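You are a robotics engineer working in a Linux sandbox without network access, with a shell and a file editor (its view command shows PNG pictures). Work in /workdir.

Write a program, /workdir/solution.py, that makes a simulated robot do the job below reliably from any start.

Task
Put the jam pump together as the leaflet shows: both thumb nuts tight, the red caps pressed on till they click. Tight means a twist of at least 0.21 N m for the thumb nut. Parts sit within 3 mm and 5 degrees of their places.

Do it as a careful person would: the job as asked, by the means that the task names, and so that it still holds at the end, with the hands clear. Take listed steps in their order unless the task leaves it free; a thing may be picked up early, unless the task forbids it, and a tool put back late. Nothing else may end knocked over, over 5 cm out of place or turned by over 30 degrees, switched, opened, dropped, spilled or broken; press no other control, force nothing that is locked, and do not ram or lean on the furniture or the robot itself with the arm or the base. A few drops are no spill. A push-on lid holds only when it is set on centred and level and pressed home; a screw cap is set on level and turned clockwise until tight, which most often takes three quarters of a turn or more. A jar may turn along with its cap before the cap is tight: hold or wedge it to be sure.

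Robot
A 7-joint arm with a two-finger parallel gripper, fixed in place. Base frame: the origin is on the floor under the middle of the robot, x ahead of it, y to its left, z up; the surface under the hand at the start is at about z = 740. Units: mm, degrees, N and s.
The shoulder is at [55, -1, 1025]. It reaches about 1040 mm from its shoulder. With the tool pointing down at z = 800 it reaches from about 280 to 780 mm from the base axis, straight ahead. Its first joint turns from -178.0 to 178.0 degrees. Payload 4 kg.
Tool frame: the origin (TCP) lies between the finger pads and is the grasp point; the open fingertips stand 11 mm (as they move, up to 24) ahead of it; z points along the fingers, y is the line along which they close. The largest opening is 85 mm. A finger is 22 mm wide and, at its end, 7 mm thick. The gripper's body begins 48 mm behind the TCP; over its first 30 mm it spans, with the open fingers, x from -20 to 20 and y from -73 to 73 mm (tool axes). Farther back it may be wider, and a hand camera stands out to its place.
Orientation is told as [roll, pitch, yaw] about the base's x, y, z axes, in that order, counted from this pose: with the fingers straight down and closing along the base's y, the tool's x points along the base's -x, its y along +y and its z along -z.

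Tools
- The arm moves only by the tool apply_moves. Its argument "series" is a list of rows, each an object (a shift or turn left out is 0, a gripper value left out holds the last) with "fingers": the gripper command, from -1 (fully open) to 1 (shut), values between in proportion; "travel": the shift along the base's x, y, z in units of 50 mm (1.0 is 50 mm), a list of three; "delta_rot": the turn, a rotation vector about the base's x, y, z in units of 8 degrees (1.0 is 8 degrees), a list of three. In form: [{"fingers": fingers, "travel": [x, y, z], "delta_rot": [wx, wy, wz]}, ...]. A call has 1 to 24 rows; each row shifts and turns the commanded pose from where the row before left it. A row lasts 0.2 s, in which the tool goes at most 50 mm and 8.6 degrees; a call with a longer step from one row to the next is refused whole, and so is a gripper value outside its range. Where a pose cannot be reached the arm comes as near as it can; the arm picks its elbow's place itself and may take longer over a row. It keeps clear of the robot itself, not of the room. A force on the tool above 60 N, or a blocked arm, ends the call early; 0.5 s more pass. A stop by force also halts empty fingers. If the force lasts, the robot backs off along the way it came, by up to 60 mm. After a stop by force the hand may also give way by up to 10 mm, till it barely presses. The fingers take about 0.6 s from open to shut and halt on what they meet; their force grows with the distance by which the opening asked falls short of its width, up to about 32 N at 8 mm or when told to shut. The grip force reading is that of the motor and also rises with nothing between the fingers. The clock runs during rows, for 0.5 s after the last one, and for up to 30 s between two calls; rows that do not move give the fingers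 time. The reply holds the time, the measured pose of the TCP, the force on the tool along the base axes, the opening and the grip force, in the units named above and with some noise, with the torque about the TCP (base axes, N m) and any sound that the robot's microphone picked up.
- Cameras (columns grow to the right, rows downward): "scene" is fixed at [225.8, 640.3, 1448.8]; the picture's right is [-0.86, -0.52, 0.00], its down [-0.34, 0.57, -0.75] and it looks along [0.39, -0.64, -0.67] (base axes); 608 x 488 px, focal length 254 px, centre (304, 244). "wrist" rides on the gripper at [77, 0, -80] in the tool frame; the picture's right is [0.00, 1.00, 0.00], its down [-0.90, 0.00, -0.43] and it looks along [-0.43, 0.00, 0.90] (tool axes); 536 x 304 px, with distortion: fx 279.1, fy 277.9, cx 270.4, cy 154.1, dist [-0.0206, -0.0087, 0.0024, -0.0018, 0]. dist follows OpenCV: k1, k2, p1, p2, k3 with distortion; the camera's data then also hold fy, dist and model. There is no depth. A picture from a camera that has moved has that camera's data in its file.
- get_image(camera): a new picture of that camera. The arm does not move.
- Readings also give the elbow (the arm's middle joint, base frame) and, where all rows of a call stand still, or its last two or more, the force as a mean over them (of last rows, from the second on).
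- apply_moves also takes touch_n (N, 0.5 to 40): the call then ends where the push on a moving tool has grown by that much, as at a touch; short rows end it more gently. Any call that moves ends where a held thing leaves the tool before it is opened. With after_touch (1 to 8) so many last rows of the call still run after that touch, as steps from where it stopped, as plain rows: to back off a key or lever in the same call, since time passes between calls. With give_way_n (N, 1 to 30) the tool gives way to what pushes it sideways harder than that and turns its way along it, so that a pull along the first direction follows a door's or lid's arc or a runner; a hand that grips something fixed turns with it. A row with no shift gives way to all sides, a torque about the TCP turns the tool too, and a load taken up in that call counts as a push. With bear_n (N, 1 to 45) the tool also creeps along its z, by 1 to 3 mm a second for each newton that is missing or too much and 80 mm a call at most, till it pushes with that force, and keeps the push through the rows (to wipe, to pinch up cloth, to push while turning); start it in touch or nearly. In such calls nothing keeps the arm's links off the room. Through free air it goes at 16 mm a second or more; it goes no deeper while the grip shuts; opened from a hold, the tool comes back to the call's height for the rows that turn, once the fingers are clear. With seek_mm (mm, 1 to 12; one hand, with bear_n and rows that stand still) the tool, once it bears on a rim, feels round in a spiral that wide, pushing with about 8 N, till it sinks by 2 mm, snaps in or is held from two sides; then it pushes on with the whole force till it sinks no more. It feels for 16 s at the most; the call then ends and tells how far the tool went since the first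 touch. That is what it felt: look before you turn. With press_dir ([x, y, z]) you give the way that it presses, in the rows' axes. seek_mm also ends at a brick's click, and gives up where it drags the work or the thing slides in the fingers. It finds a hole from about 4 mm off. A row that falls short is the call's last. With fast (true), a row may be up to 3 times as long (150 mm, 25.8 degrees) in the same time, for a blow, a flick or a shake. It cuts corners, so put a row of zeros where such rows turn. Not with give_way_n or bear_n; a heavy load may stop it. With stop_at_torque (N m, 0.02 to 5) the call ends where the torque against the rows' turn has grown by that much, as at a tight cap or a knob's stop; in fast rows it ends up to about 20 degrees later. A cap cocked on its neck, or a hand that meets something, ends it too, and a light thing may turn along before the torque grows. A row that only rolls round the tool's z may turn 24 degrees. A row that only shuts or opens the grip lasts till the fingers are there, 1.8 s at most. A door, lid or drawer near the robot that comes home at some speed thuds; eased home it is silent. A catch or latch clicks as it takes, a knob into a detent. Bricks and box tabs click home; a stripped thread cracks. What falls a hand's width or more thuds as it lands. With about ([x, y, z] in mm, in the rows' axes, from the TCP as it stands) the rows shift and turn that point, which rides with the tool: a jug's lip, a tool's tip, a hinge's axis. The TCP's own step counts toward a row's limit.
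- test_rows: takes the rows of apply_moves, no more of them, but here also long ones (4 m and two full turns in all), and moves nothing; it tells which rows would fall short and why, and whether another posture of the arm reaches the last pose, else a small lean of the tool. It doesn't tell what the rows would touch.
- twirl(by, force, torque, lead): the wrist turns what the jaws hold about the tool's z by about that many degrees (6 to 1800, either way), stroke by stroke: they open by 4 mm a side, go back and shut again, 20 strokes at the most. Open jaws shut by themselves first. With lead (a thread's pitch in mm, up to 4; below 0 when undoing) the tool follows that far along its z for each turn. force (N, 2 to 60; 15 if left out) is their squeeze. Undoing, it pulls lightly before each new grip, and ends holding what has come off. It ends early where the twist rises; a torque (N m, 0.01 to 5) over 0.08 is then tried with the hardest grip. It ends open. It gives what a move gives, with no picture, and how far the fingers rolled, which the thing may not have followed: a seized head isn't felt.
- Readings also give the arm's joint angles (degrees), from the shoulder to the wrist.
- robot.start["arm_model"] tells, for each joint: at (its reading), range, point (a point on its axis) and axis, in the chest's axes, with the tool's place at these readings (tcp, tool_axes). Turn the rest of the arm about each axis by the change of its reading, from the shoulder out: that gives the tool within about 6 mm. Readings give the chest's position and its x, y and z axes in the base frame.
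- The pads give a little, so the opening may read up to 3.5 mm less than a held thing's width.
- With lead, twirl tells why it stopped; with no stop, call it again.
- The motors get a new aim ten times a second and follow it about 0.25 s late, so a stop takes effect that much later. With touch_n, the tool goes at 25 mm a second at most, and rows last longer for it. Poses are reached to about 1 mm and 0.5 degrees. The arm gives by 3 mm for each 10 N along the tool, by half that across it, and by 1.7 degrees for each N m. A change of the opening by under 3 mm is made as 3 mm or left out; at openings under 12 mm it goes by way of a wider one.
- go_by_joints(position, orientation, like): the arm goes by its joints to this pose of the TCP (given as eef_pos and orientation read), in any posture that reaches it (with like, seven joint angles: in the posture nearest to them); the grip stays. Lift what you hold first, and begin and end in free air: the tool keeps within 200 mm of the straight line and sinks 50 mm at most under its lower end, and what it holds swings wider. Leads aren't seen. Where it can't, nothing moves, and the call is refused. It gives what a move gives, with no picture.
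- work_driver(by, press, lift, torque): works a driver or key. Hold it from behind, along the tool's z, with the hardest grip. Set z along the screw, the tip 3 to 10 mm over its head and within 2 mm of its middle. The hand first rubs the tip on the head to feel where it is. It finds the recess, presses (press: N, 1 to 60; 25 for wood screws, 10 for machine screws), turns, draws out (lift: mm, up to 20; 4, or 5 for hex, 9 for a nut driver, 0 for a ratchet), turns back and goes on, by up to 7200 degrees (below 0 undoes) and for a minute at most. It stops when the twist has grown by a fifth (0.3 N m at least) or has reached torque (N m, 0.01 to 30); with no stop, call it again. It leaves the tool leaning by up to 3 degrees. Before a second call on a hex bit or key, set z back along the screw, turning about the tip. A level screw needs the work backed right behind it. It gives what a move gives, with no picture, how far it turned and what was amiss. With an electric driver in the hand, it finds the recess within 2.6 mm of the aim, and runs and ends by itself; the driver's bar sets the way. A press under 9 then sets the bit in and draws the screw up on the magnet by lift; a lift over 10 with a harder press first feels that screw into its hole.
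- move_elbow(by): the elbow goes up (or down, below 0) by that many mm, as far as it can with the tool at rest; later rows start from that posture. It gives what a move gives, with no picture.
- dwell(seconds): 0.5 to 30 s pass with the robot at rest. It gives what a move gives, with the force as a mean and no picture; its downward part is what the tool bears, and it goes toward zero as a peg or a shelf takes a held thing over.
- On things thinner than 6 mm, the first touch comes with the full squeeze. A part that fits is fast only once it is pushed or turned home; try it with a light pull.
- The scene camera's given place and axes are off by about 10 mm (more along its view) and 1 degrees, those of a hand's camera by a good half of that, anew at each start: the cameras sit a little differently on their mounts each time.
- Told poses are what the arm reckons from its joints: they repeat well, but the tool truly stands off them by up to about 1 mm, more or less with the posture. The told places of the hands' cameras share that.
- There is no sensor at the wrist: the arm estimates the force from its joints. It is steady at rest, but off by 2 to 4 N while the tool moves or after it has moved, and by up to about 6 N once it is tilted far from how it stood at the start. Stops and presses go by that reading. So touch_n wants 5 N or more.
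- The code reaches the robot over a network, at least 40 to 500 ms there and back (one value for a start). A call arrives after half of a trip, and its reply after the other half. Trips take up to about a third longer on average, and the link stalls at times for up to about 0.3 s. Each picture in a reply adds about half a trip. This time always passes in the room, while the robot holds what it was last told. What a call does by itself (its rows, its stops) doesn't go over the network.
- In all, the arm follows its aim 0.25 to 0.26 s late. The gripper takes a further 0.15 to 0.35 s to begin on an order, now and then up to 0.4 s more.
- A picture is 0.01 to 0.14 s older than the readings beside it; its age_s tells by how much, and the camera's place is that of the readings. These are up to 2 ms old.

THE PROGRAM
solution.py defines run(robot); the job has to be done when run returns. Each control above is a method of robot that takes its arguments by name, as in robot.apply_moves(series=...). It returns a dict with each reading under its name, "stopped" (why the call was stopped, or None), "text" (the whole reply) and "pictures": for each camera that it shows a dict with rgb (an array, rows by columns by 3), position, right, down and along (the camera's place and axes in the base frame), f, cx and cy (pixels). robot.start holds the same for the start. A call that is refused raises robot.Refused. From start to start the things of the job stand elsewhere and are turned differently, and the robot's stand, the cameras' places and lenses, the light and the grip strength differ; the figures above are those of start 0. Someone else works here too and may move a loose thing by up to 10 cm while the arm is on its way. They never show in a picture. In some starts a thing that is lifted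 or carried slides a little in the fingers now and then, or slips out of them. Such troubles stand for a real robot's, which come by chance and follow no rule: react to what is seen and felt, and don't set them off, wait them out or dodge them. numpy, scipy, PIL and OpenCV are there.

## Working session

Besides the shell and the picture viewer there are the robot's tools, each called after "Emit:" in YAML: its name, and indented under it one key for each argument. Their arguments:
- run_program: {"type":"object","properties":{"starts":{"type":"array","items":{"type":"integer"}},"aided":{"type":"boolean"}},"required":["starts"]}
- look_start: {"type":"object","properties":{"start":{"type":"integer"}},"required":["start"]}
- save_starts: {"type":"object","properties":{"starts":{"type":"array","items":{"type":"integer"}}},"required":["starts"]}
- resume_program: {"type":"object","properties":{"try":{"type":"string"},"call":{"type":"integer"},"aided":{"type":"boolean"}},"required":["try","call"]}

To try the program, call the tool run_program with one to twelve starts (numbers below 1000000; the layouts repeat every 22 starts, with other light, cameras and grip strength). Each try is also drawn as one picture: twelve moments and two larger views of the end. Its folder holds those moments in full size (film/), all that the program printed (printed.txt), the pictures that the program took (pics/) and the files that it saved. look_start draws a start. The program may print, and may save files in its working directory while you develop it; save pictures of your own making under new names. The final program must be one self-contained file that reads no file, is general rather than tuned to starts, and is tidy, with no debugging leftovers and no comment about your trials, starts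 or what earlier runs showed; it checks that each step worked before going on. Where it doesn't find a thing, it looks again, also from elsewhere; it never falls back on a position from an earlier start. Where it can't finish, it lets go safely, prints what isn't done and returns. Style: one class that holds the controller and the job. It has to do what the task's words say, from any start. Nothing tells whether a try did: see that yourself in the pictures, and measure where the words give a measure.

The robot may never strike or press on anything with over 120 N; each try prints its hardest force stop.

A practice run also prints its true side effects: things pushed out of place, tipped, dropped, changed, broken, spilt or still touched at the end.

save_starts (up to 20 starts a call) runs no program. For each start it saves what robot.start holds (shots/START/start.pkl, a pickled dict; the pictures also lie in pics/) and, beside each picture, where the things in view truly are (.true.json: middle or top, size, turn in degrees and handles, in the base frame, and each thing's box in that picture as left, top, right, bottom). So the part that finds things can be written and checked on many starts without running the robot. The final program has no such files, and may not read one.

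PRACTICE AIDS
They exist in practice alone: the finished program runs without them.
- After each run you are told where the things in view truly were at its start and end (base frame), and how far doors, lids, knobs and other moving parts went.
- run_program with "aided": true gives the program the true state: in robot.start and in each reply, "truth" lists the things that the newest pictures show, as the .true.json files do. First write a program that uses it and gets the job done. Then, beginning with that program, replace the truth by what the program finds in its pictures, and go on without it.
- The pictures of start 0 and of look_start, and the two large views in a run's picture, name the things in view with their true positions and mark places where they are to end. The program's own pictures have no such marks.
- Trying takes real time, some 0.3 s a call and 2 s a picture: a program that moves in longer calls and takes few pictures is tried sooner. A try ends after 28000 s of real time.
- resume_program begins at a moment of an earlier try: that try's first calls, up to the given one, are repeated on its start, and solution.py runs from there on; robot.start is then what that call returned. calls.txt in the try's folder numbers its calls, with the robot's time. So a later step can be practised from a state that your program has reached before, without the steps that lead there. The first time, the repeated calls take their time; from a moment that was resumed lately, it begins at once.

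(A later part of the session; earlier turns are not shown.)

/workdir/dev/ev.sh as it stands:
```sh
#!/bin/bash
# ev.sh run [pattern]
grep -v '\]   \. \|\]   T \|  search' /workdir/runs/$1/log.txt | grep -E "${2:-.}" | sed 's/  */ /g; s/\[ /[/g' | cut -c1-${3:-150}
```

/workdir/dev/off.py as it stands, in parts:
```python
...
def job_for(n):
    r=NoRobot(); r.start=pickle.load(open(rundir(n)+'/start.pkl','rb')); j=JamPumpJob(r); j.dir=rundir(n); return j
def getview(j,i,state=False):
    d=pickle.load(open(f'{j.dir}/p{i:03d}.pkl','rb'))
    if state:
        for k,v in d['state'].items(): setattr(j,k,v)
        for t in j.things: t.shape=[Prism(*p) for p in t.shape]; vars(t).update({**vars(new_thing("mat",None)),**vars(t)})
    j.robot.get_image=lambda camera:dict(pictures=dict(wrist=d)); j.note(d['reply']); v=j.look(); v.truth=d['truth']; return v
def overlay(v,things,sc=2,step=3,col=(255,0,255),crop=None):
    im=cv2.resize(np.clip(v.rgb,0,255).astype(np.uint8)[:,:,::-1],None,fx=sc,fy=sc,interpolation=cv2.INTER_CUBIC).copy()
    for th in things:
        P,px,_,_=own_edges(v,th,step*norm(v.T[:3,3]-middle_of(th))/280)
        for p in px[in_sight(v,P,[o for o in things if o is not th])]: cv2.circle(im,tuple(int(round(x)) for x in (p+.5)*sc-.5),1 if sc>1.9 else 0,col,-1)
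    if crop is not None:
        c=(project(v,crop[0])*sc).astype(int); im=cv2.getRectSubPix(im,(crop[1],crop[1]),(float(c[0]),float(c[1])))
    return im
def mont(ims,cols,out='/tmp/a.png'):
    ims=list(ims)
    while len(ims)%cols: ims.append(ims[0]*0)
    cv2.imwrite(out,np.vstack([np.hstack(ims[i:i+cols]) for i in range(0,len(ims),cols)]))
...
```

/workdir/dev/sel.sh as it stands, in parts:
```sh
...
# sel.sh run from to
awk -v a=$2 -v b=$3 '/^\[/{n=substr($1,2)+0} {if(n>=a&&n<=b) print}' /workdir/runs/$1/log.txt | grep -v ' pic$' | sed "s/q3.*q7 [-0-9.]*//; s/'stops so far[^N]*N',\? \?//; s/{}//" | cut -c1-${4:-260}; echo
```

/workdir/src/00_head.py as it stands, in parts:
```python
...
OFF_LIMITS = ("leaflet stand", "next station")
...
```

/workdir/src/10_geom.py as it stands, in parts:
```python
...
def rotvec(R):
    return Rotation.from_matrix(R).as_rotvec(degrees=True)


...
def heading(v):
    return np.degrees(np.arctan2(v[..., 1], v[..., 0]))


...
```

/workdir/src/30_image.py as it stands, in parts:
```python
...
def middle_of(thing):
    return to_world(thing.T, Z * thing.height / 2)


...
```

Emit:
run_program:
  starts: [0,2,18,10]
  aided: true

```text
start 0: the program ran to its end; ended at 1252 s after 508 calls; force stops 0; side effects: none; picture: runs/014_start0/film.png
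truly, at the start (base frame, mm): seat plate middle [484.0, -472.0, 759.0], turned -138.0 degrees; clamp plate middle [543.0, -538.0, 759.0], turned -138.0 degrees; yoke bar middle [403.0, -712.0, 746.0], turned 35.0 degrees; cylinder middle [752.0, -351.0, 775.0], turned -7.0 degrees; piston middle [701.0, -262.0, 802.0], turned -135.0 degrees; check valve middle [671.0, -407.0, 754.0], turned -43.0 degrees; cylinder middle [541.0, -102.0, 775.0], turned 49.0 degrees; piston middle [659.0, -305.0, 802.0], turned -135.0 degrees; check valve middle [484.0, -51.0, 754.0], turned 106.0 degrees; cylinder middle [505.0, -270.0, 775.0], turned -74.0 degrees; piston middle [616.0, -347.0, 802.0], turned -135.0 degrees; rod cap middle [381.0, -264.0, 748.0], turned -4.0 degrees; rod cap middle [343.0, -360.0, 748.0], turned -65.0 degrees; rod cap middle [299.0, -479.0, 754.0], turned 64.0 degrees; thumb nut middle [59.0, -482.0, 750.0], turned -23.0 degrees; thumb nut middle [324.0, -295.0, 750.0], turned 100.0 degrees
truly, at the end (base frame, mm): seat plate middle [407.0, -407.0, 791.0], turned -135.0 degrees; clamp plate middle [407.0, -407.0, 861.0], turned -135.0 degrees; yoke bar middle [407.0, -406.0, 896.0], turned 46.0 degrees; cylinder middle [372.0, -442.0, 821.0], turned -37.0 degrees; cylinder middle [407.0, -406.0, 821.0], turned 4.0 degrees; cylinder middle [443.0, -372.0, 821.0], turned -132.0 degrees; rod cap middle [408.0, -407.0, 911.0], turned -19.0 degrees; rod cap middle [442.0, -372.0, 912.0], turned -53.0 degrees; rod cap middle [371.0, -442.0, 911.0], turned 95.0 degrees; thumb nut middle [337.0, -476.0, 876.0], turned -73.0 degrees; thumb nut middle [476.0, -337.0, 876.0], turned 130.0 degrees; plate rest middle [513.0, -505.0, 747.0], turned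 -138.0 degrees; parts board middle [258.0, -612.0, 743.0], turned -135.0 degrees; peg board middle [612.0, -258.0, 752.0], turned -135.0 degrees
The jam pump is together, the nuts are tight and the caps have clicked.
real 1528 cpu 85 pics 135 {'go_by_joints': 7, 'apply_moves': 740, 'get_image': 140, 'twirl': 536} 10:20:40

start 2: the program ran to its end; ended at 1980 s after 893 calls; force stops 0; side effects: none; picture: runs/014_start2/film.png
truly, at the start (base frame, mm): seat plate middle [680.0, 20.0, 759.0], turned -95.0 degrees; clamp plate middle [767.0, 12.0, 759.0], turned -95.0 degrees; yoke bar middle [552.0, -338.0, 751.0], turned -102.0 degrees; check valve middle [520.0, 32.0, 754.0], turned -83.0 degrees; cylinder middle [531.0, 376.0, 775.0], turned 38.0 degrees; piston middle [682.0, 307.0, 802.0], turned -89.0 degrees; check valve middle [420.0, 319.0, 754.0], turned 35.0 degrees; cylinder middle [413.0, 243.0, 775.0], turned 96.0 degrees; piston middle [683.0, 247.0, 802.0], turned -89.0 degrees; check valve middle [765.0, 184.0, 754.0], turned 67.0 degrees; cylinder middle [390.0, 138.0, 775.0], turned -18.0 degrees; piston middle [684.0, 187.0, 802.0], turned -89.0 degrees; rod cap middle [658.0, -144.0, 748.0], turned 68.0 degrees; thumb nut middle [766.0, -167.0, 750.0], turned -19.0 degrees; thumb nut middle [444.0, -229.0, 750.0], turned 177.0 degrees
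truly, at the end (base frame, mm): seat plate middle [576.0, 0.0, 791.0], turned -90.0 degrees; clamp plate middle [575.0, 1.0, 863.0], turned -90.0 degrees; yoke bar middle [576.0, 1.0, 896.0], turned -90.0 degrees; rod cap middle [575.0, -49.0, 912.0], turned -5.0 degrees; rod cap middle [576.0, 51.0, 911.0], turned 82.0 degrees; rod cap middle [576.0, 1.0, 911.0], turned -57.0 degrees; thumb nut middle [575.0, -98.0, 881.0], turned -106.0 degrees; thumb nut middle [575.0, 98.0, 875.0], turned -54.0 degrees; plate rest middle [723.0, 16.0, 747.0], turned -95.0 degrees; parts board middle [603.0, -251.0, 743.0], turned -91.0 degrees; peg board middle [617.0, 246.0, 752.0], turned -89.0 degrees
seat plate: the part is no longer where it was
check valve: the part is no longer where it was
check valve: the part is no longer where it was
check valve: the part is no longer where it was
check valve: the part is no longer where it was
check valve: the part is no longer where it was
check valve: the part is no longer where it was
check valve: the part is no longer where it was
check valve: the part is no longer where it was
check valve: the part is no longer where it was
check valve: the part is no longer where it was
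check valve: the part is no longer where it was
check valve: the part is not seen in its place
piston: the part is no longer where it was
piston: the part is no longer where it was
thumb nut: the part is no longer where it was
thumb nut: the arm stopped on its way: out of reach
thumb nut: the part is not seen in its place
thumb nut: the part is not seen in its place
thumb nut: the part is not seen in its place
thumb nut: the part is not seen in its place
thumb nut: the part is not seen in its place
thumb nut: the part is not seen in its place
thumb nut: the part is not seen in its place
yoke bar: the part is no longer where it was
rod cap: the part is no longer where it was
rod cap: the part is no longer where it was
rod cap: the part is no longer where it was
The jam pump is together, the nuts are tight and the caps have clicked.
real 2389 cpu 158 pics 276 {'go_by_joints': 43, 'apply_moves': 1275, 'get_image': 308, 'twirl': 586} 10:20:40

start 18: the program ran to its end; ended at 2032 s after 474 calls; force stops 0; side effects: none; picture: runs/014_start18/film.png
truly, at the start (base frame, mm): seat plate middle [626.0, 0.0, 759.0], turned -90.0 degrees; clamp plate middle [714.0, 0.0, 759.0], turned -90.0 degrees; yoke bar middle [686.0, -204.0, 752.0], turned 137.0 degrees; check valve middle [526.0, 398.0, 754.0], turned -119.0 degrees; cylinder middle [589.0, 171.0, 764.0], turned -17.0 degrees; piston middle [631.0, 310.0, 802.0], turned -90.0 degrees; check valve middle [578.0, 374.0, 754.0], turned -107.0 degrees; cylinder middle [387.0, 268.0, 775.0], turned 141.0 degrees; piston middle [631.0, 250.0, 802.0], turned -90.0 degrees; check valve middle [714.0, 315.0, 754.0], turned -13.0 degrees; cylinder middle [426.0, 123.0, 757.0], turned 86.0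 degrees; piston middle [633.0, 191.0, 802.0], turned -87.0 degrees; rod cap middle [375.0, -51.0, 748.0], turned 43.0 degrees; thumb nut middle [493.0, -201.0, 753.0], turned 31.0 degrees; thumb nut middle [703.0, -352.0, 750.0], turned -137.0 degrees; peg board middle [565.0, 250.0, 752.0], turned -90.0 degrees
truly, at the end (base frame, mm): seat plate middle [525.0, 0.0, 791.0], turned -90.0 degrees; clamp plate middle [525.0, 0.0, 861.0], turned -90.0 degrees; yoke bar middle [686.0, -204.0, 752.0], turned 137.0 degrees; cylinder middle [525.0, -50.0, 821.0], turned 146.0 degrees; piston middle [524.0, -49.0, 854.0], turned -120.0 degrees; cylinder middle [525.0, 1.0, 821.0], turned 97.0 degrees; piston middle [525.0, 1.0, 854.0], turned -120.0 degrees; cylinder middle [525.0, 49.0, 821.0], turned 105.0 degrees; piston middle [525.0, 49.0, 854.0], turned -106.0 degrees; rod cap middle [375.0, -51.0, 748.0], turned 43.0 degrees; thumb nut middle [525.0, 98.0, 877.0], turned -3.0 degrees; thumb nut middle [525.0, -98.0, 876.0], turned 180.0 degrees; plate rest middle [670.0, 0.0, 747.0], turned -90.0 degrees; parts board middle [597.0, -269.0, 743.0], turned -80.0 degrees; leaflet middle [866.0, -66.0, 873.0], turned -89.0 degrees; peg board middle [565.0, 250.0, 752.0], turned -90.0 degrees
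cylinder: the part is no longer where it was
clamp plate: the part cannot be gripped where it is
thumb nut: the arm stopped on its way: out of reach
thumb nut: the part is no longer where it was
WATCHDOG
real 2505 cpu 90 pics 129 {'go_by_joints': 25, 'apply_moves': 640, 'get_image': 138, 'twirl': 1591} 10:20:39

start 10: the program ran to its end; ended at 1806 s after 544 calls; force stops 0; side effects: none; picture: runs/014_start10/film.png
truly, at the start (base frame, mm): seat plate middle [398.0, -565.0, 759.0], turned -139.0 degrees; clamp plate middle [455.0, -631.0, 759.0], turned -139.0 degrees; yoke bar middle [-10.0, -717.0, 746.0], turned -108.0 degrees; check valve middle [712.0, -444.0, 754.0], turned -127.0 degrees; cylinder middle [398.0, -185.0, 775.0], turned 127.0 degrees; piston middle [630.0, -333.0, 802.0], turned -135.0 degrees; check valve middle [469.0, -94.0, 754.0], turned -19.0 degrees; cylinder middle [430.0, -382.0, 781.0], turned 131.0 degrees; piston middle [588.0, -376.0, 802.0], turned -135.0 degrees; check valve middle [559.0, -482.0, 754.0], turned -50.0 degrees; cylinder middle [361.0, -333.0, 775.0], turned -59.0 degrees; piston middle [545.0, -418.0, 802.0], turned -135.0 degrees; rod cap middle [273.0, -402.0, 748.0], turned 124.0 degrees; rod cap middle [318.0, -830.0, 748.0], turned -170.0 degrees; rod cap middle [237.0, -422.0, 748.0], turned 174.0 degrees; thumb nut middle [141.0, -590.0, 756.0], turned 82.0 degrees
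truly, at the end (base frame, mm): seat plate middle [336.0, -477.0, 791.0], turned -135.0 degrees; clamp plate middle [336.0, -478.0, 861.0], turned -135.0 degrees; yoke bar middle [336.0, -477.0, 896.0], turned -134.0 degrees; cylinder middle [301.0, -513.0, 821.0], turned 98.0 degrees; cylinder middle [337.0, -477.0, 821.0], turned 117.0 degrees; cylinder middle [370.0, -441.0, 821.0], turned 121.0 degrees; rod cap middle [287.0, -451.0, 748.0], turned 156.0 degrees; rod cap middle [337.0, -478.0, 911.0], turned -111.0 degrees; rod cap middle [371.0, -442.0, 911.0], turned -110.0 degrees; thumb nut middle [405.0, -408.0, 876.0], turned 126.0 degrees; thumb nut middle [266.0, -547.0, 876.0], turned -138.0 degrees; plate rest middle [427.0, -598.0, 747.0], turned -139.0 degrees; parts board middle [190.0, -663.0, 743.0], turned -140.0 degrees; peg board middle [541.0, -329.0, 752.0], turned -135.0 degrees; leaflet middle [582.0, -724.0, 873.0], turned -135.0 degrees
cylinder: the part slipped out of the fingers
piston: the part is no longer where it was
rod cap: the part cannot be gripped where it is
rod cap: the part cannot be gripped where it is
rod cap: the part cannot be gripped where it is
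rod cap: the part cannot be gripped where it is
rod cap: the part cannot be gripped where it is
rod cap: the part cannot be gripped where it is
rod cap: the part cannot be gripped where it is
rod cap: the part cannot be gripped where it is
rod cap: the part cannot be gripped where it is
rod cap: the part cannot be gripped where it is
rod cap: the part cannot be gripped where it is
rod cap: the part cannot be gripped where it is
WATCHDOG
real 2509 cpu 235 pics 160 {'go_by_joints': 7, 'apply_moves': 903, 'get_image': 166, 'twirl': 1168} 10:20:40
```

View /workdir/runs/014_start0/film.png

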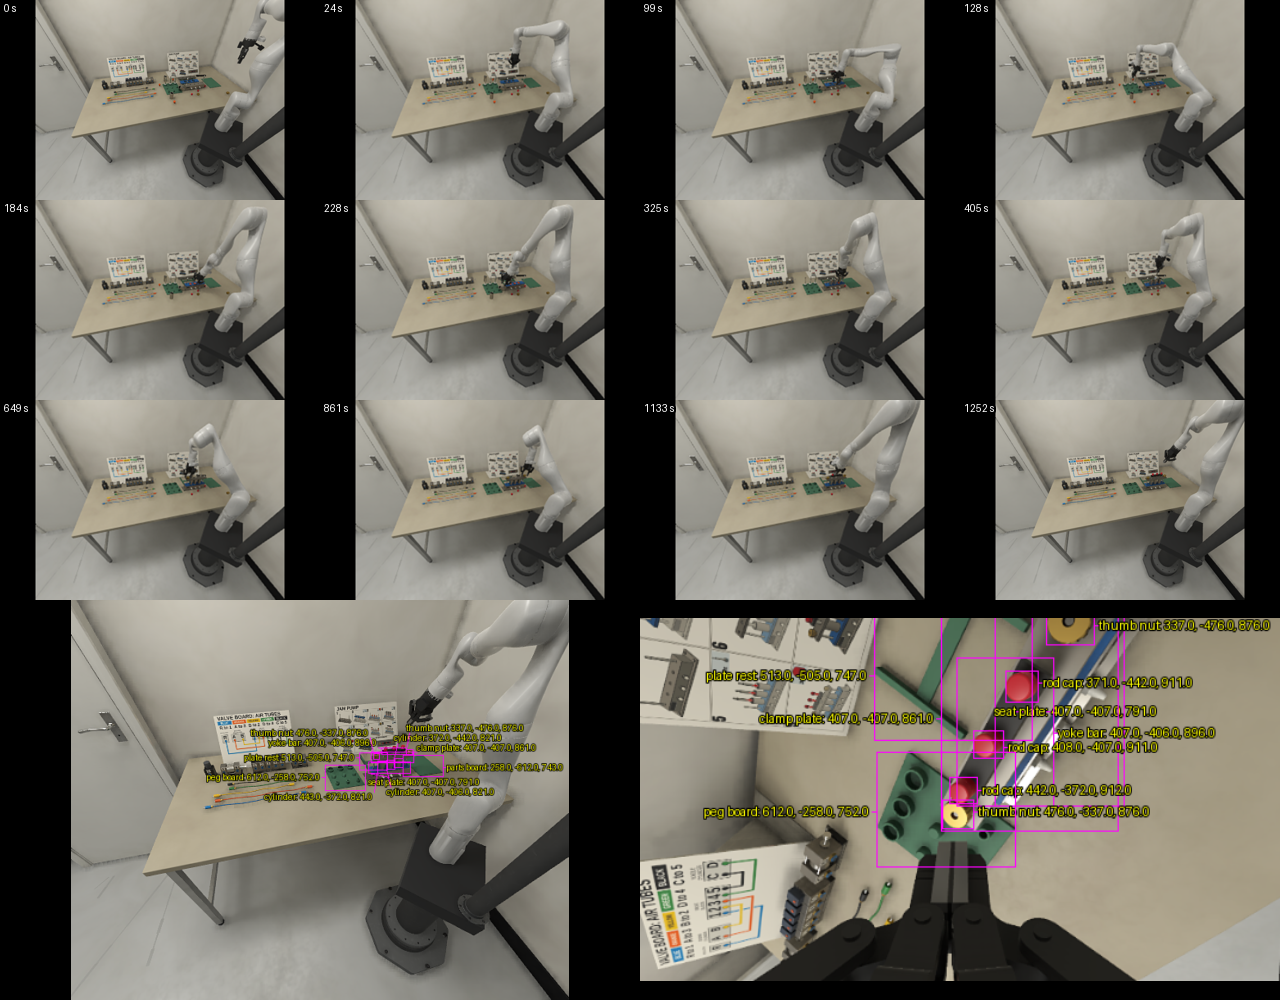

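```bash
cd /workdir && grep -n "twirl" runs/014_start0/log.txt | cut -c1-420; echo; grep -n "twirl" runs/014_start18/log.txt | cut -c1-330 | sed "s/q3.*q7 [-0-9.]*//"
```

```text
425:[296 588s p91]   . twirl 0 {'by': 1800, 'force': 15, 'torque': 0.4, 'lead': 1.25} [476.0, -337.1, 901.6] [0.8, -0.1, -50.5] F [ 0.84  0.3  -1.45] T [-0.16, 0.19, -0.07] gap 44.8 0.0 q3 52.4 q7 -162.6 {'fingers rolled': 820.0, 'strokes': 6}
426:[297 649s p91]   . twirl 0 {'by': np.float64(1138.3999999999999), 'force': 15, 'torque': 0.4, 'lead': 1.25} [475.8, -336.5, 899.3] [-0.1, -0.4, -51.1] F [ 1.22  0.48 -1.97] T [-0.13, 0.09, -0.01] gap 45.1 0.1 q3 55.2 q7 -162.5 {'fingers rolled': 720.0, 'strokes': 5}
427:[298 692s p91]   . twirl 0 {'by': np.float64(418.39999999999986), 'force': 15, 'torque': 0.4, 'lead': 1.25} [476.2, -336.7, 897.7] [-0.1, 0.3, 70.5] F [ 0.2   0.13 -1.64] T [-0.15, 0.0, -0.08] gap 44.5 0.2 q3 26.0 q7 -56.6 {'fingers rolled': 418.0, 'strokes': 4}
468:[331 800s p98]   . twirl 0 {'by': 1800, 'force': 15, 'torque': 0.4, 'lead': 1.25} [337.4, -474.7, 901.9] [-0.6, -0.7, -69.8] F [ 1.41 -0.16 -2.32] T [-0.05, 0.25, -0.08] gap 45.1 0.1 q3 58.9 q7 -159.7 {'fingers rolled': 860.0, 'strokes': 6}
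469:[332 861s p98]   . twirl 0 {'by': np.float64(1098.3999999999999), 'force': 15, 'torque': 0.4, 'lead': 1.25} [337.6, -475.5, 899.4] [-0.3, -0.8, -69.7] F [ 0.75  0.38 -1.19] T [0.01, 0.14, -0.14] gap 45.1 0.2 q3 58.1 q7 -159.6 {'fingers rolled': 720.0, 'strokes': 5}
470:[333 904s p98]   . twirl 0 {'by': np.float64(378.39999999999986), 'force': 15, 'torque': 0.4, 'lead': 1.25} [337.5, -474.7, 898.2] [0.0, 0.8, 91.4] F [ 0.62  0.16 -1.53] T [-0.08, -0.03, -0.11] gap 45.1 0.1 q3 19.4 q7 -18.8 {'fingers rolled': 378.0, 'strokes': 4}
482:[344 947s p100]   . twirl 0 {'by': 1100.0, 'force': 15, 'torque': 0.4, 'lead': 1.25} [337.6, -475.5, 898.7] [-0.3, -0.4, 63.3] F [-0.43  0.54 -1.52] T [-0.11, -0.03, -0.13] gap 44.5 0.1 q3 26.8 q7 -42.2 {'fingers rolled': 270.0, 'strokes': 4}
483:[345 959s p100]   . twirl 0 {'by': 830.0, 'force': 15, 'torque': 0.4, 'lead': 1.25} [337.8, -475.4, 898.7] [-0.2, -0.4, 60.0] F [ 0.35  0.83 -0.48] T [-0.16, 0.14, -0.13] gap 44.5 0.0 q3 27.7 q7 -45.1 {'fingers rolled': 1.0, 'strokes': 2}
490:[352 985s p100]   . twirl 0 {'by': 1100.0, 'force': 15, 'torque': 0.4, 'lead': 1.25} [475.9, -337.0, 899.1] [0.2, 0.1, -29.2] F [-0.11 -0.12 -2.44] T [0.16, 0.18, -0.12] gap 45.1 0.1 q3 50.3 q7 -142.9 {'fingers rolled': 120.0, 'strokes': 3}
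491:[353 1007s p100]   . twirl 0 {'by': 980.0, 'force': 15, 'torque': 0.4, 'lead': 1.25} [475.8, -336.6, 898.6] [-0.3, -0.2, 121.2] F [ 1.97  0.36 -0.77] T [0.01, 0.26, -0.06] gap 44.5 0.0 q3 12.8 q7 -12.4 {'fingers rolled': 27.0, 'strokes': 2}
492:[354 1020s p100]   . twirl 0 {'by': 953.0, 'force': 15, 'torque': 0.4, 'lead': 1.25} [475.9, -336.9, 898.7] [-0.2, -0.2, 115.5] F [-0.12 -1.29 -0.98] T [0.13, -0.1, -0.1] gap 44.5 0.0 q3 14.3 q7 -17.4 {'fingers rolled': 1.0, 'strokes': 2}
499:[361 1041s p100]   . twirl 0 {'by': 1100.0, 'force': 15, 'torque': 0.4, 'lead': 1.25} [337.7, -475.1, 898.8] [-0.1, 0.0, 90.8] F [ 0.5   0.04 -0.68] T [0.06, 0.09, -0.03] gap 45.1 0.0 q3 21.8 q7 -17.8 {'fingers rolled': 17.0, 'strokes': 2}

485:[337 664s p109]   . twirl 0 {'by': 1800, 'force': 15, 'torque': 0.4, 'lead': 1.25} [525.1, 98.0, 901.8] [0.7, 0.2, -20.6] F [-0.5   1.76  0.39] T [-0.17, 0.04, 0.01] gap 44.4 0.0  {'fingers rolled': 940.0, 'strokes': 6}
486:[338 736s p109]   . twirl 0 {'by': np.float64(1018.3999999999999), 'force': 15, 'torque': 0.4, 'lead': 1.25} [525.1, 97.9, 900.2] [0.4, -0.2, -20.9] F [-0.23  0.17 -1.03] T [0.14, 0.16, -0.01] gap 44.4 0.1  {'fingers rolled': 900.0, 'strokes': 6}
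487:[339 758s p109]   . twirl 0 {'by': np.float64(118.39999999999986), 'force': 15, 'torque': 0.4, 'lead': 1.25} [524.6, 98.2, 899.8] [0.0, -0.5, -18.9] F [-0.3   1.75  0.06] T [-0.2, 0.04, 0.16] gap 44.4 0.1  {'fingers rolled': 118.0, 'strokes': 2}
566:[396 915s p127]   . twirl 0 {'by': 1800, 'force': 15, 'torque': 0.4, 'lead': 1.25} [525.2, -97.6, 901.7] [-0.2, -0.3, -40.1] F [ 0.2   0.8  -0.13] T [-0.18, 0.08, 0.26] gap 44.4 0.0  {'fingers rolled': 920.0, 'strokes': 6}
567:[397 974s p127]   . twirl 0 {'by': np.float64(1038.3999999999999), 'force': 15, 'torque': 0.4, 'lead': 1.25} [525.0, -97.3, 899.5] [-0.7, -0.2, -40.1] F [0.66 0.34 0.07] T [0.01, 0.29, 0.11] gap 44.4 0.1  {'fingers rolled': 720.0, 'strokes': 5}
568:[398 1006s p127]   . twirl 0 {'by': np.float64(318.39999999999986), 'force': 15, 'torque': 0.4, 'lead': 1.25} [524.8, -97.6, 898.8] [-0.1, 0.3, 1.0] F [-1.12 -0.28 -0.78] T [0.09, -0.01, 0.11] gap 44.4 0.0  {'fingers rolled': 318.0, 'strokes': 3}
579:[408 1082s p129]   . twirl 0 {'by': 1100.0, 'force': 15, 'torque': 0.4, 'lead': 1.25} [526.4, -97.7, 899.3] [-0.1, -0.1, -38.9] F [-1.34  0.22  0.98] T [-0.04, 0.16, 0.09] gap 45.3 0.1  {'fingers rolled': 680.0, 'strokes': 6}
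580:[409 1129s p129]   . twirl 0 {'by': 420.0, 'force': 15, 'torque': 0.4, 'lead': 1.25} [525.0, -97.3, 900.7] [-0.4, -0.3, 81.7] F [-1.67  2.06  0.14] T [-0.17, -0.12, 0.09] gap 45.3 0.0  {'fingers rolled': 420.0, 'strokes': 4}
587:[416 1188s p129]   . twirl 0 {'by': 1100.0, 'force': 15, 'torque': 0.4, 'lead': 1.25} [525.8, -97.2, 899.4] [0.1, 0.2, -6.3] F [-0.88  0.75  0.18] T [-0.08, 0.19, -0.01] gap 44.7 0.1  {'fingers rolled': 456.0, 'strokes': 5}
588:[417 1253s p129]   . twirl 0 {'by': 644.0, 'force': 15, 'torque': 0.4, 'lead': 1.25} [524.7, -97.5, 901.4] [0.3, -0.5, 70.6] F [-0.33  0.    0.13] T [0.09, 0.22, 0.1] gap 44.4 0.1  {'fingers rolled': 644.0, 'strokes': 5}
597:[426 1333s p129]   . twirl 0 {'by': 1100.0, 'force': 15, 'torque': 0.4, 'lead': 1.25} [524.8, -97.4, 901.0] [-0.3, 0.1, 99.1] F [-2.53  0.29  0.11] T [0.0, -0.07, -0.06] gap 44.4 0.0  {'fingers rolled': 683.0, 'strokes': 7}
598:[427 1364s p129]   . twirl 0 {'by': 417.0, 'force': 15, 'torque': 0.4, 'lead': 1.25} [524.9, -97.5, 901.5] [-0.3, 0.4, 70.0] F [-1.07  0.76 -0.35] T [-0.06, 0.1, 0.03] gap 45.3 0.0  {'fingers rolled': 198.0, 'strokes': 4}
599:[428 1394s p129]   . twirl 0 {'by': 219.0, 'force': 15, 'torque': 0.4, 'lead': 1.25} [524.9, -97.4, 901.8] [0.0, 0.5, 128.9] F [0.08 0.54 0.97] T [0.03, 0.29, 0.1] gap 45.3 0.0  {'fingers rolled': 110.0, 'strokes': 4}
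600:[429 1402s p129]   . twirl 0 {'by': 109.0, 'force': 15, 'torque': 0.4, 'lead': 1.25} [524.2, -97.9, 901.9] [-0.5, -0.1, 20.0] F [-0.46  1.32  0.94] T [-0.14, 0.2, 0.09] gap 45.6 0.0  {'fingers rolled': 109.0, 'strokes': 2}
609:[438 1470s p129]   . twirl 0 {'by': 1100.0, 'force': 15, 'torque': 0.4, 'lead': 1.25} [524.4, -97.6, 901.0] [0.1, -0.2, 74.6] F [0.17 0.45 0.3 ] T [0.08, 0.33, -0.12] gap 44.7 0.0  {'fingers rolled': 495.0, 'strokes': 5}
610:[439 1532s p129]   . twirl 0 {'by': 605.0, 'force': 15, 'torque': 0.4, 'lead': 1.25} [524.8, -97.6, 902.5] [-0.6, -0.5, 61.7] F [ 0.11  1.46 -0.52] T [-0.11, 0.17, -0.14] gap 45.3 0.0  {'fingers rolled': 535.0, 'strokes': 6}
611:[440 1540s p129]   . twirl 0 {'by': 70.0, 'force': 15, 'torque': 0.4, 'lead': 1.25} [524.8, -97.7, 902.4] [0.1, -0.8, -8.1] F [-1.47  0.34 -0.47] T [0.1, 0.19, 0.02] gap 45.6 0.0  {'fingers rolled': 70.0, 'strokes': 2}
622:[451 1628s p129]   . twirl 0 {'by': 1100.0, 'force': 15, 'torque': 0.4, 'lead': 1.25} [525.3, -97.7, 899.5] [-0.2, -0.2, -40.8] F [-0.01 -0.43 -0.13] T [0.1, 0.21, 0.03] gap 45.6 0.0  {'fingers rolled': 740.0, 'strokes': 7}
623:[452 1675s p129]   . twirl 0 {'by': 360.0, 'force': 15, 'torque': 0.4, 'lead': 1.25} [524.8, -97.6, 901.0] [-0.2, 0.0, 18.6] F [-0.53  0.82  0.39] T [0.0, 0.3, 0.02] gap 44.7 0.1  {'fingers rolled': 360.0, 'strokes': 5}
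632:[461 1724s p129]   . twirl 0 {'by': 1100.0, 'force': 15, 'torque': 0.4, 'lead': 1.25} [524.9, -97.1, 899.2] [0.1, -0.2, 100.9] F [-1.2  -0.14 -0.15] T [0.11, 0.04, 0.06] gap 45.9 0.0  {'fingers rolled': 290.0, 'strokes': 4}
633:[462 1804s p129]   . twirl 0 {'by': 810.0, 'force': 15, 'torque': 0.4, 'lead': 1.25} [524.8, -97.8, 901.0] [0.0, -0.3, 8.3] F [0.24 1.01 0.08] T [-0.02, 0.22, 0.1] gap 45.3 0.0  {'fingers rolled': 592.0, 'strokes': 9}
634:[463 1835s p129]   . twirl 0 {'by': 218.0, 'force': 15, 'torque': 0.4, 'lead': 1.25} [525.8, -98.0, 901.7] [-0.1, -0.3, -28.7] F [ 0.06  0.61 -0.02] T [0.01, 0.26, -0.07] gap 45.3 0.1  {'fingers rolled': 218.0, 'strokes': 4}
642:[471 1890s p129]   . twirl 0 {'by': 1100.0, 'force': 15, 'torque': 0.4, 'lead': 1.25} [525.1, -97.2, 899.1] [-0.2, -0.2, 94.4] F [-1.6   0.88 -0.64] T [0.17, -0.01, -0.02] gap 45.3 0.1  {'fingers rolled': 212.0, 'strokes': 5}
643:[472 1922s p129]   . twirl 0 {'by': 888.0, 'force': 15, 'torque': 0.4, 'lead': 1.25} [524.9, -97.9, 899.6] [0.0, -0.3, 64.6] F [-0.59  0.15  1.03] T [0.25, 0.27, -0.03] gap 45.3 0.1  {'fingers rolled': 198.0, 'strokes': 4}
644:[473 1979s p129]   . twirl 0 {'by': 690.0, 'force': 15, 'torque': 0.4, 'lead': 1.25} [525.1, -97.3, 901.2] [0.0, -0.3, 57.9] F [-0.24  0.63 -0.17] T [-0.08, 0.3, -0.06] gap 45.3 0.1  {'fingers rolled': 348.0, 'strokes': 7}
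645:[474 2032s p129]   . twirl 0 {'by': 342.0, 'force': 15, 'torque': 0.4, 'lead': 1.25} [524.9, -97.4, 902.7] [-0.1, -0.7, 77.5] F [0.   0.66 1.4 ] T [-0.02, 0.24, -0.04] gap 45.6 0.0  {'fingers rolled': 342.0, 'strokes': 7}
```

```bash
cd /workdir && ls runs/014_start18 | grep -v '^p[0-9]' ; grep -n twirl runs/014_start18/calls.txt | head -12 | cut -c1-300; echo; grep -n "twirl" runs/014_start10/log.txt | sed "s/q3.*q7 [-0-9.]*//; s/'force.*25}//" | cut -c1-200; for s in 0 2 10 18; do echo $s; grep -o 'gap [0-9.]* [0-9.]*' runs/014_start$s/log.txt | awk '$2>20 && $2<55 && $3>5{print $3}' | sort -n | tail -1; done
```

```text
calls.txt
film
film.png
log.txt
pics
printed.txt
solution.py
start.pkl
337:337 664.1 s twirl
338:338 736.5 s twirl
339:339 758.2 s twirl
396:396 914.7 s twirl
397:397 974.3 s twirl
398:398 1005.8 s twirl
408:408 1082.0 s twirl
409:409 1128.9 s twirl
416:416 1188.4 s twirl
417:417 1252.7 s twirl
426:426 1332.7 s twirl
427:427 1364.5 s twirl

464:[322 616s p101]   . twirl 0 {'by': 1800,  [406.0, -408.3, 901.8] [0.2, -0.3, -69.8] F [0.15 1.68 0.46] T [-0.05, 0.05, 0.17] gap 44.8 0.0  {'fingers rolled': 850.0, 'strokes': 6}
465:[323 689s p101]   . twirl 0 {'by': np.float64(1108.3999999999999),  [405.7, -407.5, 898.7] [-0.7, -0.2, -69.9] F [ 0.77  0.82 -0.97] T [0.01, 0.11, 0.05] gap 44.4 0.0  {'fingers rolled': 900.0, 's
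466:[324 718s p101]   . twirl 0 {'by': np.float64(208.39999999999986),  [405.8, -407.9, 898.3] [0.5, 0.5, 82.3] F [1.54 0.06 0.1 ] T [0.22, 0.04, 0.03] gap 44.4 0.1  {'fingers rolled': 208.0, 'strokes
505:[355 824s p108]   . twirl 0 {'by': 1800,  [267.1, -547.3, 901.6] [0.1, -0.5, -79.9] F [1.01 1.59 1.11] T [-0.1, 0.0, 0.19] gap 44.4 0.0  {'fingers rolled': 910.0, 'strokes': 6}
506:[356 884s p108]   . twirl 0 {'by': np.float64(1048.3999999999999),  [267.3, -546.8, 899.3] [-0.4, -0.4, -79.9] F [-0.5  -0.4   1.88] T [0.27, 0.19, 0.05] gap 44.4 0.2  {'fingers rolled': 720.0, 's
507:[357 915s p108]   . twirl 0 {'by': np.float64(328.39999999999986),  [267.5, -547.0, 898.8] [-0.2, 0.0, -48.4] F [-0.97  1.66 -0.33] T [-0.28, -0.13, 0.1] gap 44.4 0.1  {'fingers rolled': 328.0, 's
517:[366 995s p110]   . twirl 0 {'by': 1100.0,  [267.8, -545.9, 897.9] [-0.3, 0.3, 28.9] F [ 0.1  -0.37  1.43] T [0.22, -0.03, 0.3] gap 44.4 0.1  {'fingers rolled': 528.0, 'strokes': 7}
518:[367 1007s p110]   . twirl 0 {'by': 572.0,  [267.7, -546.6, 898.0] [-0.2, 0.3, 22.5] F [ 0.31  0.87 -0.35] T [0.15, -0.05, 0.12] gap 44.4 0.0  {'fingers rolled': 2.0, 'strokes': 2}
525:[374 1043s p110]   . twirl 0 {'by': 1100.0,  [405.8, -407.9, 898.9] [0.0, -0.2, 60.9] F [ 1.07  0.24 -0.58] T [0.37, 0.02, 0.1] gap 45.2 0.0  {'fingers rolled': 152.0, 'strokes': 4}
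526:[375 1055s p110]   . twirl 0 {'by': 948.0,  [405.5, -408.4, 898.8] [-0.1, -0.2, 51.3] F [0.46 0.81 0.6 ] T [-0.1, 0.0, 0.3] gap 44.4 0.1  {'fingers rolled': 2.0, 'strokes': 2}
532:[381 1105s p110]   . twirl 0 {'by': 1100.0,  [267.4, -547.0, 899.4] [-0.1, 0.3, 111.9] F [1.25 1.43 0.78] T [0.0, 0.1, 0.06] gap 44.8 0.2  {'fingers rolled': 114.0, 'strokes': 6}
533:[382 1167s p110]   . twirl 0 {'by': 986.0,  [267.7, -546.5, 899.9] [-0.4, 0.2, 26.5] F [-1.13  1.17  0.12] T [0.18, -0.3, 0.19] gap 44.4 0.1  {'fingers rolled': 439.0, 'strokes': 8}
534:[383 1191s p110]   . twirl 0 {'by': 547.0,  [267.5, -546.9, 899.7] [-0.1, 0.0, -37.8] F [1.35 1.05 1.87] T [0.14, 0.14, -0.01] gap 44.8 0.1  {'fingers rolled': 57.0, 'strokes': 4}
535:[384 1237s p110]   . twirl 0 {'by': 490.0,  [267.6, -546.8, 900.4] [-0.1, 0.2, -5.6] F [ 0.95  0.43 -0.23] T [0.05, 0.21, 0.03] gap 44.4 0.0  {'fingers rolled': 134.0, 'strokes': 6}
536:[385 1261s p110]   . twirl 0 {'by': 356.0,  [267.3, -546.7, 900.9] [0.2, 0.2, 111.4] F [ 2.72 -0.02  0.26] T [0.36, 0.54, 0.16] gap 43.6 0.1  {'fingers rolled': 61.0, 'strokes': 3}
537:[386 1288s p110]   . twirl 0 {'by': 295.0,  [267.3, -546.2, 901.1] [0.2, 0.0, 82.3] F [-0.4   0.46  0.69] T [0.22, -0.17, 0.18] gap 44.8 0.0  {'fingers rolled': 198.0, 'strokes': 4}
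538:[387 1297s p110]   . twirl 0 {'by': 97.0,  [267.4, -546.6, 901.1] [0.2, 0.2, -14.6] F [-0.1   0.6   1.86] T [0.34, -0.04, 0.07] gap 44.0 0.1  {'fingers rolled': 97.0, 'strokes': 2}
545:[394 1366s p110]   . twirl 0 {'by': 1100.0,  [267.8, -547.7, 899.0] [0.2, -0.7, -87.4] F [-0.33  2.22  0.75] T [-0.03, -0.23, 0.15] gap 44.8 0.1  {'fingers rolled': 611.0, 'strokes': 6}
546:[395 1386s p110]   . twirl 0 {'by': 489.0,  [267.2, -547.7, 899.3] [-0.1, 0.2, 84.6] F [ 0.68 -0.64  1.93] T [0.27, 0.17, 0.23] gap 44.4 0.1  {'fingers rolled': 2.0, 'strokes': 2}
0
32.6
2
33.5
10
32.6
18
22.6
```

```bash
cd /workdir && dev/ev.sh 014_start2 . 170 | head -90
```

```text
[22 45s p9] SURVEY table 739.3635376671365 mount [2.47 -0.55 -2.68]
[22 45s p9] PLAN rod cap 0s cost 1.0 grip [-0. 0. 29.43] pitch 0 drop 0 span 18 q [-14. 57. -0. 67. -0. 56. -46.]
[22 45s p9] ATTEMPT seat plate
[26 68s p11] INSPECT True seat pl [678.69 21.07 758.36] ax0.0 h85.1 q0.67L ERR [-1.31 1.07 -0.64] tilt 0 yaw -95.0
[26 68s p11] PLAN seat plate 0s cost 4.2 grip [-0.87 0. 22.5 ] pitch 10 drop 3 span 52 q [-3. 57. -0. 67. -12. 57. 95.]
[28 74s p12] SEEN -0.08 ERR [-1.31 1.07 -0.64] tilt 0 yaw -95.0 [-24.4, 63.5, -50.2, 64.3, 37.0, 66.6, 66.0]
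[28 74s p12] TROUBLE the part is no longer where it was
[30 81s p12] ATTEMPT seat plate
[34 88s p14] INSPECT True seat pl [678.47 20.87 758.36] ax0.0 h84.8 q0.71L ERR [-1.53 0.87 -0.64] tilt 0 yaw -95.0
[34 88s p14] PLAN seat plate 0s cost 4.5 grip [-0.87 0. 22.5 ] pitch 10 drop 3 span 52 q [-3. 57. -0. 67. -12. 57. 95.]
[36 94s p15] SEEN 0.04 ERR [-1.53 0.87 -0.64] tilt 0 yaw -95.0 [-15.7, 56.8, -25.8, 64.7, 12.8, 61.2, 79.4]
[40 100s p16] GRIP 0 d [-3.17 -1.02 -0.56] rot [-0. -0. 0.] q [0.34] ERR [-1.67 -3.27 -0.64] tilt 0 yaw -95.0
[43 104s p17] GRIP 3 d [0.4 0.02 -0.39] rot [-0. 0.41 -0. ] q [0.41] ERR [-1.33 -2.9 0.11] tilt 0 yaw -90.0
[48 111s p17] LEFT 93.1 of 95.0
[51 113s p18] GRIP 3 d [0.09 0.01 -0.08] rot [0. 0.1 -0. ] q [0.42] ERR [-0.77 -2.37 0.1 ] tilt 1 yaw -90.0
[54 118s p18] LEFT 77.7 of 95.0
[55 119s p18] LEFT 77.6 of 77.7
[58 122s p19] GRIP 3 d [0.04 0.01 -0.05] rot [-0. 0.24 -0. ] q [0.41] ERR [-1.56 -2.34 0.95] tilt 0 yaw -90.0
[64 129s p19] LEFT 93.3 of 95.0
[67 131s p20] GRIP 3 d [0.01 0. -0.05] rot [-0. 0.1 -0. ] q [0.4] ERR [-1.29 -2.06 0.3 ] tilt 1 yaw -90.0
[72 138s p20] LEFT 93.6 of 95.0
[75 140s p21] GRIP 3 d [0.02 0. -0.02] rot [0. 0.14 0. ] q [0.38] ERR [-1.35 -2.68 0.43] tilt 0 yaw -90.0
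[80 147s p21] LEFT 77.2 of 95.0
[86 158s p23] CHECK seat pl [574.12 -0.03 792.45] ax1.2 h-90.2 q0.54L [0.34 0.07 2.09] ERR [-1.88 -0.03 1.45] tilt 0 yaw -90.0
[86 158s p23] ATTEMPT check valve
[90 165s p25] INSPECT False check v [519.32 32.51 753.21] ax0.0 h0.0 q0.14L ERR [-0.68 0.51 -0.79] tilt 0 yaw -83.0
[100 182s p30] INSPECT True check v [517.6 31.19 759.21] ax0.0 h0.0 q0.26L ERR [-2.4 -0.81 5.21] tilt 0 yaw -83.0
[100 182s p30] PLAN check valve 4s cost 10.7 grip [6. 0. 46.85] pitch 0 drop 9.0 span 23 q [4. 39. 0. 104. -0. 37. 11.]
[102 190s p31] SEEN -0.15 ERR [-2.4 -0.81 5.21] tilt 0 yaw -83.0 [39.3, 45.4, 57.2, 104.2, -45.5, 56.6, 52.3]
[102 190s p31] TROUBLE the part is no longer where it was
[104 197s p31] ATTEMPT check valve
[108 205s p33] INSPECT True check v [518.07 30.53 753.21] ax0.0 h-0.0 q0.21L ERR [-1.93 -1.47 -0.79] tilt 0 yaw -83.0
[108 205s p33] PLAN check valve 4s cost 13.7 grip [3. 0. 46.85] pitch 0 drop 9.0 span 23 q [4. 40. 0. 103. -0. 37. -139.]
[111 217s p34] SEEN -0.14 ERR [-1.93 -1.47 -0.79] tilt 0 yaw -83.0 [32.6, 42.3, 45.2, 102.0, -37.3, 51.9, -105.8]
[111 217s p34] TROUBLE the part is no longer where it was
[113 226s p34] ATTEMPT check valve
[118 238s p36] INSPECT True check v [765.3 181.04 753.21] ax0.0 h0.0 q0.21L ERR [0.3 -2.96 -0.79] tilt 0 yaw 67.0
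[118 238s p36] PLAN check valve 2s cost 8.5 grip [-6.79 0. 44.51] pitch 10 drop 10.5 span 23 q [11. 68. 0. 39. -8. 66. 52.]
[120 245s p37] SEEN -0.05 ERR [0.3 -2.96 -0.79] tilt 0 yaw 67.0 [7.2, 65.4, -11.5, 39.1, 3.0, 69.3, 47.7]
[120 245s p37] TROUBLE the part is no longer where it was
[120 245s p37] ATTEMPT check valve
[124 253s p39] INSPECT True check v [762.65 183.01 753.21] ax0.0 h0.0 q0.21L ERR [-2.35 -0.99 -0.79] tilt 0 yaw 67.0
[124 253s p39] PLAN check valve 2s cost 9.3 grip [-6.79 0. 44.51] pitch 10 drop 10.5 span 23 q [12. 66. 0. 44. -6. 62. 35.]
[126 260s p40] SEEN 0.13 ERR [-2.35 -0.99 -0.79] tilt 0 yaw 67.0 [10.0, 62.7, -5.5, 44.4, -0.6, 64.6, 32.9]
[130 265s p41] GRIP 0 d [-0.17 -0.61 -0.03] rot [0. 0. 0.] q [0.13] ERR [-1.92 -1.73 -0.79] tilt 2 yaw 68.0
[133 270s p42] GRIP 3 d [-0.07 -0.32 0.15] rot [0. 0. 0.] q [0.05] ERR [-2.66 -0.77 -0.55] tilt 1 yaw 53.0
[143 283s p44] CHECK check v [573.03 49.88 785.73] ax1.0 h-90.2 q0.31L [0.58 -1.47 2.52] ERR [-1.97 -0.12 1.73] tilt 0 yaw 59.0
[143 283s p44] ATTEMPT check valve
[147 293s p46] INSPECT True check v [418.93 316.72 753.21] ax0.0 h0.0 q0.19L ERR [-1.07 -2.28 -0.79] tilt 0 yaw 35.0
[147 293s p46] PLAN check valve 2s cost 6.8 grip [-0. 0. 44.85] pitch 0 drop 10.5 span 23 q [41. 42. 0. 99. 0. 39. -101.]
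[150 303s p47] SEEN -0.19 ERR [-1.07 -2.28 -0.79] tilt 0 yaw 35.0 [56.0, 39.1, 23.1, 98.3, -19.9, 46.8, -83.8]
[150 303s p47] TROUBLE the part is no longer where it was
[150 303s p47] ATTEMPT check valve
[155 313s p49] INSPECT True check v [418.9 316.93 753.21] ax0.0 h0.0 q0.17L ERR [-1.1 -2.07 -0.79] tilt 0 yaw 35.0
[155 313s p49] PLAN check valve 1s cost 7.0 grip [3. 0. 44.85] pitch 0 drop 10.5 span 23 q [42. 42. 0. 99. 0. 39. -117.]
[158 322s p50] SEEN -0.19 ERR [-1.1 -2.07 -0.79] tilt 0 yaw 35.0 [58.9, 39.9, 27.0, 97.8, -23.2, 48.1, -96.7]
[158 322s p50] TROUBLE the part is no longer where it was
[158 322s p50] ATTEMPT check valve
[163 332s p52] INSPECT False check v [418.9 316.93 753.21] ax0.0 h0.0 q0.16L ERR [-1.1 -2.07 -0.79] tilt 0 yaw 35.0
[173 348s p57] INSPECT True check v [418.5 318.94 755.93] ax11.5 h-119.4 q0.21f ERR [-1.5 -0.06 1.93] tilt 0 yaw 35.0
[173 348s p57] PLAN check valve 1s cost 6.9 grip [-3. 0. 44.85] pitch 0 drop 10.5 span 23 q [36. 39. 0. 108. -20. 27. 42.]
[175 354s p58] SEEN 0.16 ERR [-1.5 -0.06 1.93] tilt 0 yaw 35.0 [54.0, 35.7, 28.5, 108.2, -41.6, 40.2, 62.4]
[180 360s p59] GRIP 0 d [-1.86 -0.14 -0.3 ] rot [0. -5.99 -0. ] q [0.02] ERR [-1.56 -0.63 2.05] tilt 1 yaw 35.0
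[183 367s p60] GRIP 3 d [-1.63 -0.42 1.34] rot [-0. -2.02 -0. ] q [0.08] ERR [-1.65 0.52 -0.25] tilt 6 yaw -26.0
[193 379s p62] CHECK check v [573.31 -0.06 785.73] ax2.3 h-90.2 q0.36L [0.91 -0.86 2.52] ERR [-1.69 -0.06 1.73] tilt 0 yaw -27.0
[195 385s p62] ATTEMPT check valve
[199 394s p64] INSPECT False check v [518.07 30.53 753.21] ax0.0 h-0.0 q0.16L ERR [-1.93 -1.47 -0.79] tilt 0 yaw -83.0
[209 410s p69] INSPECT True check v [518.66 32.39 755.63] ax3.2 h-0.0 q0.24f ERR [-1.34 0.39 1.63] tilt 0 yaw -83.0
[209 410s p69] PLAN check valve 3s cost 10.5 grip [-3. 0. 44.85] pitch 0 drop 10.5 span 23 q [2. 39. 0. 106. -4. 33. -119.]
[212 422s p70] SEEN -0.1 ERR [-1.34 0.39 1.63] tilt 0 yaw -83.0 [43.3, 52.8, 70.2, 106.7, -59.8, 64.4, -69.4]
[212 422s p70] TROUBLE the part is no longer where it was
[214 429s p70] ATTEMPT check valve
[218 437s p72] INSPECT True check v [518.83 32.3 755.8 ] ax4.9 h-0.1 q0.24f ERR [-1.17 0.3 1.8 ] tilt 0 yaw -83.0
[218 437s p72] PLAN check valve 3s cost 10.8 grip [3. 0. 44.85] pitch 0 drop 10.5 span 23 q [2. 38. 0. 108. -5. 30. -133.]
[221 448s p73] SEEN -0.14 ERR [-1.17 0.3 1.8 ] tilt 0 yaw -83.0 [30.6, 39.0, 42.9, 107.7, -41.7, 45.4, -99.7]
[221 448s p73] TROUBLE the part is no longer where it was
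[221 448s p73] ATTEMPT check valve
[225 457s p75] INSPECT False check v [518.83 32.3 755.8 ] ax4.9 h-0.1 q0.15f ERR [-1.17 0.3 1.8 ] tilt 0 yaw -83.0
[235 473s p80] INSPECT True check v [518.87 32.42 755.34] ax4.7 h-0.1 q0.21f ERR [-1.13 0.42 1.34] tilt 0 yaw -83.0
[235 473s p80] PLAN check valve 3s cost 11.1 grip [-3. 0. 44.85] pitch 0 drop 10.5 span 23 q [2. 38. 0. 108. -6. 30. -117.]
[238 485s p81] SEEN -0.08 ERR [-1.13 0.42 1.34] tilt 0 yaw -83.0 [44.9, 55.7, 75.6, 108.3, -64.1, 68.4, -65.0]
[238 485s p81] TROUBLE the part is no longer where it was
[240 492s p81] ATTEMPT check valve
[244 500s p83] INSPECT True check v [518.99 32.32 755.96] ax6.3 h-0.2 q0.17f ERR [-1.01 0.32 1.96] tilt 0 yaw -83.0
[244 500s p83] PLAN check valve 2s cost 9.7 grip [3. 0. 44.85] pitch 0 drop 10.5 span 23 q [3. 37. 0. 110. -4. 27. -134.]
[247 511s p84] SEEN -0.17 ERR [-1.01 0.32 1.96] tilt 0 yaw -83.0 [31.6, 37.7, 42.9, 110.0, -42.3, 42.2, -99.2]
[247 511s p84] TROUBLE the part is no longer where it was
[247 511s p84] ATTEMPT check valve
[251 520s p86] INSPECT False check v [518.99 32.32 755.96] ax6.3 h-0.2 q0.09f ERR [-1.01 0.32 1.96] tilt 0 yaw -83.0
[261 536s p91] INSPECT True check v [518.58 32.31 755.57] ax4.1 h-0.1 q0.21f ERR [-1.42 0.31 1.57] tilt 0 yaw -83.0
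```

```bash
cd /workdir && cat > /tmp/c1.py <<'E'
exec(open('/workdir/dev/off.py').read())
j=job_for('014_start2')
getview(j,10,True)
V=[getview(j,i) for i in range(11)]
print((inv(j.told_mount)@j.mount)[:3,3],rotvec((inv(j.told_mount)@j.mount)[:3,:3]))
for t in j.things: print(t.kind,middle_of(t),heading(t.T[:3,0]),t.quality)
for t in V[3].truth: print(t['name'],t['centre'],t['yaw'])
th=[t for t in j.things if t.kind not in OFF_LIMITS]
mont([overlay(V[i],th,sc=1.7,step=4) for i in (1,3,6,7,8,10)],2)
E
python3 /tmp/c1.py
```

```text
[ 2.47 -0.55 -2.68] [0.03 0.13 0.46]
seat plate [679.39  20.4  758.36] -95.54319443528703 0.0
body [574.15   0.3  809.36] -90.2039416533672 0.6925124976872633
rack [617.58 246.55 751.36] -89.10283132656281 1.7732187830055044
mat [ 602.6  -250.75  742.36] -91.00968119847253 0.5932402285868855
rest [723.72  15.95 746.36] -95.4903928623491 0.20987129311768965
leaflet stand [830.75  -0.59 739.36] -90.11045786477283 0.0
next station [675.1    0.   889.36] -90.172558840009 0.0
piston [682.63 307.58 801.86] -89.10283132656281 0.0
piston [683.57 247.59 801.86] -89.10283132656281 0.0
piston [684.51 187.6  801.86] -89.10283132656281 0.0
clamp plate [767.3   11.61 758.36] 84.49737118305858 0.5638769566875712
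yoke bar [ 549.65 -338.54  749.66] 78.19440261958607 0.4096012260265218
check valve [519.32  32.51 753.21] 1.0487072578349031e-11 0.43251136890450587
check valve [420.42 319.95 753.21] -8.374871150203579e-12 0.41830278490396366
check valve [765.48 183.88 753.21] -7.764269304753175e-12 0.41123760236847307
rod cap [ 657.22 -143.85  747.61] -2.5326223318270684e-12 0.5594541029522969
rod cap [ 640.16 -324.27  753.61] -1.3324011794927374e-11 0.47875412710209597
rod cap [ 745.49 -326.37  747.61] 1.0470059599270408e-11 0.47810739192694135
thumb nut [ 442.6  -228.73  749.36] -1.1569989652967826e-11 0.5580865964118332
thumb nut [ 765.22 -167.4   749.36] 4.3694836619899856e-12 0.5512060448827086
cylinder [412.94 244.42 773.86] -2.4451137184618076e-11 0.6317271385199372
cylinder [389.22 139.18 773.86] 4.844359990124784e-13 0.5219765498859297
cylinder [531.85 377.4  773.86] -9.457574635007632e-12 0.4583955125949296
seat plate [680.0, 20.0, 759.0] -95.0
clamp plate [767.0, 12.0, 759.0] -95.0
yoke bar [552.0, -338.0, 751.0] -102.0
check valve [520.0, 32.0, 754.0] -83.0
cylinder [531.0, 376.0, 775.0] 38.0
piston [682.0, 307.0, 802.0] -89.0
check valve [420.0, 319.0, 754.0] 35.0
cylinder [413.0, 243.0, 775.0] 96.0
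piston [683.0, 247.0, 802.0] -89.0
check valve [765.0, 184.0, 754.0] 67.0
cylinder [390.0, 138.0, 775.0] -18.0
piston [684.0, 187.0, 802.0] -89.0
thumb nut [766.0, -167.0, 750.0] -19.0
thumb nut [444.0, -229.0, 750.0] 177.0
peg board [617.0, 246.0, 752.0] -89.0
plate rest [724.0, 16.0, 747.0] -95.0
```

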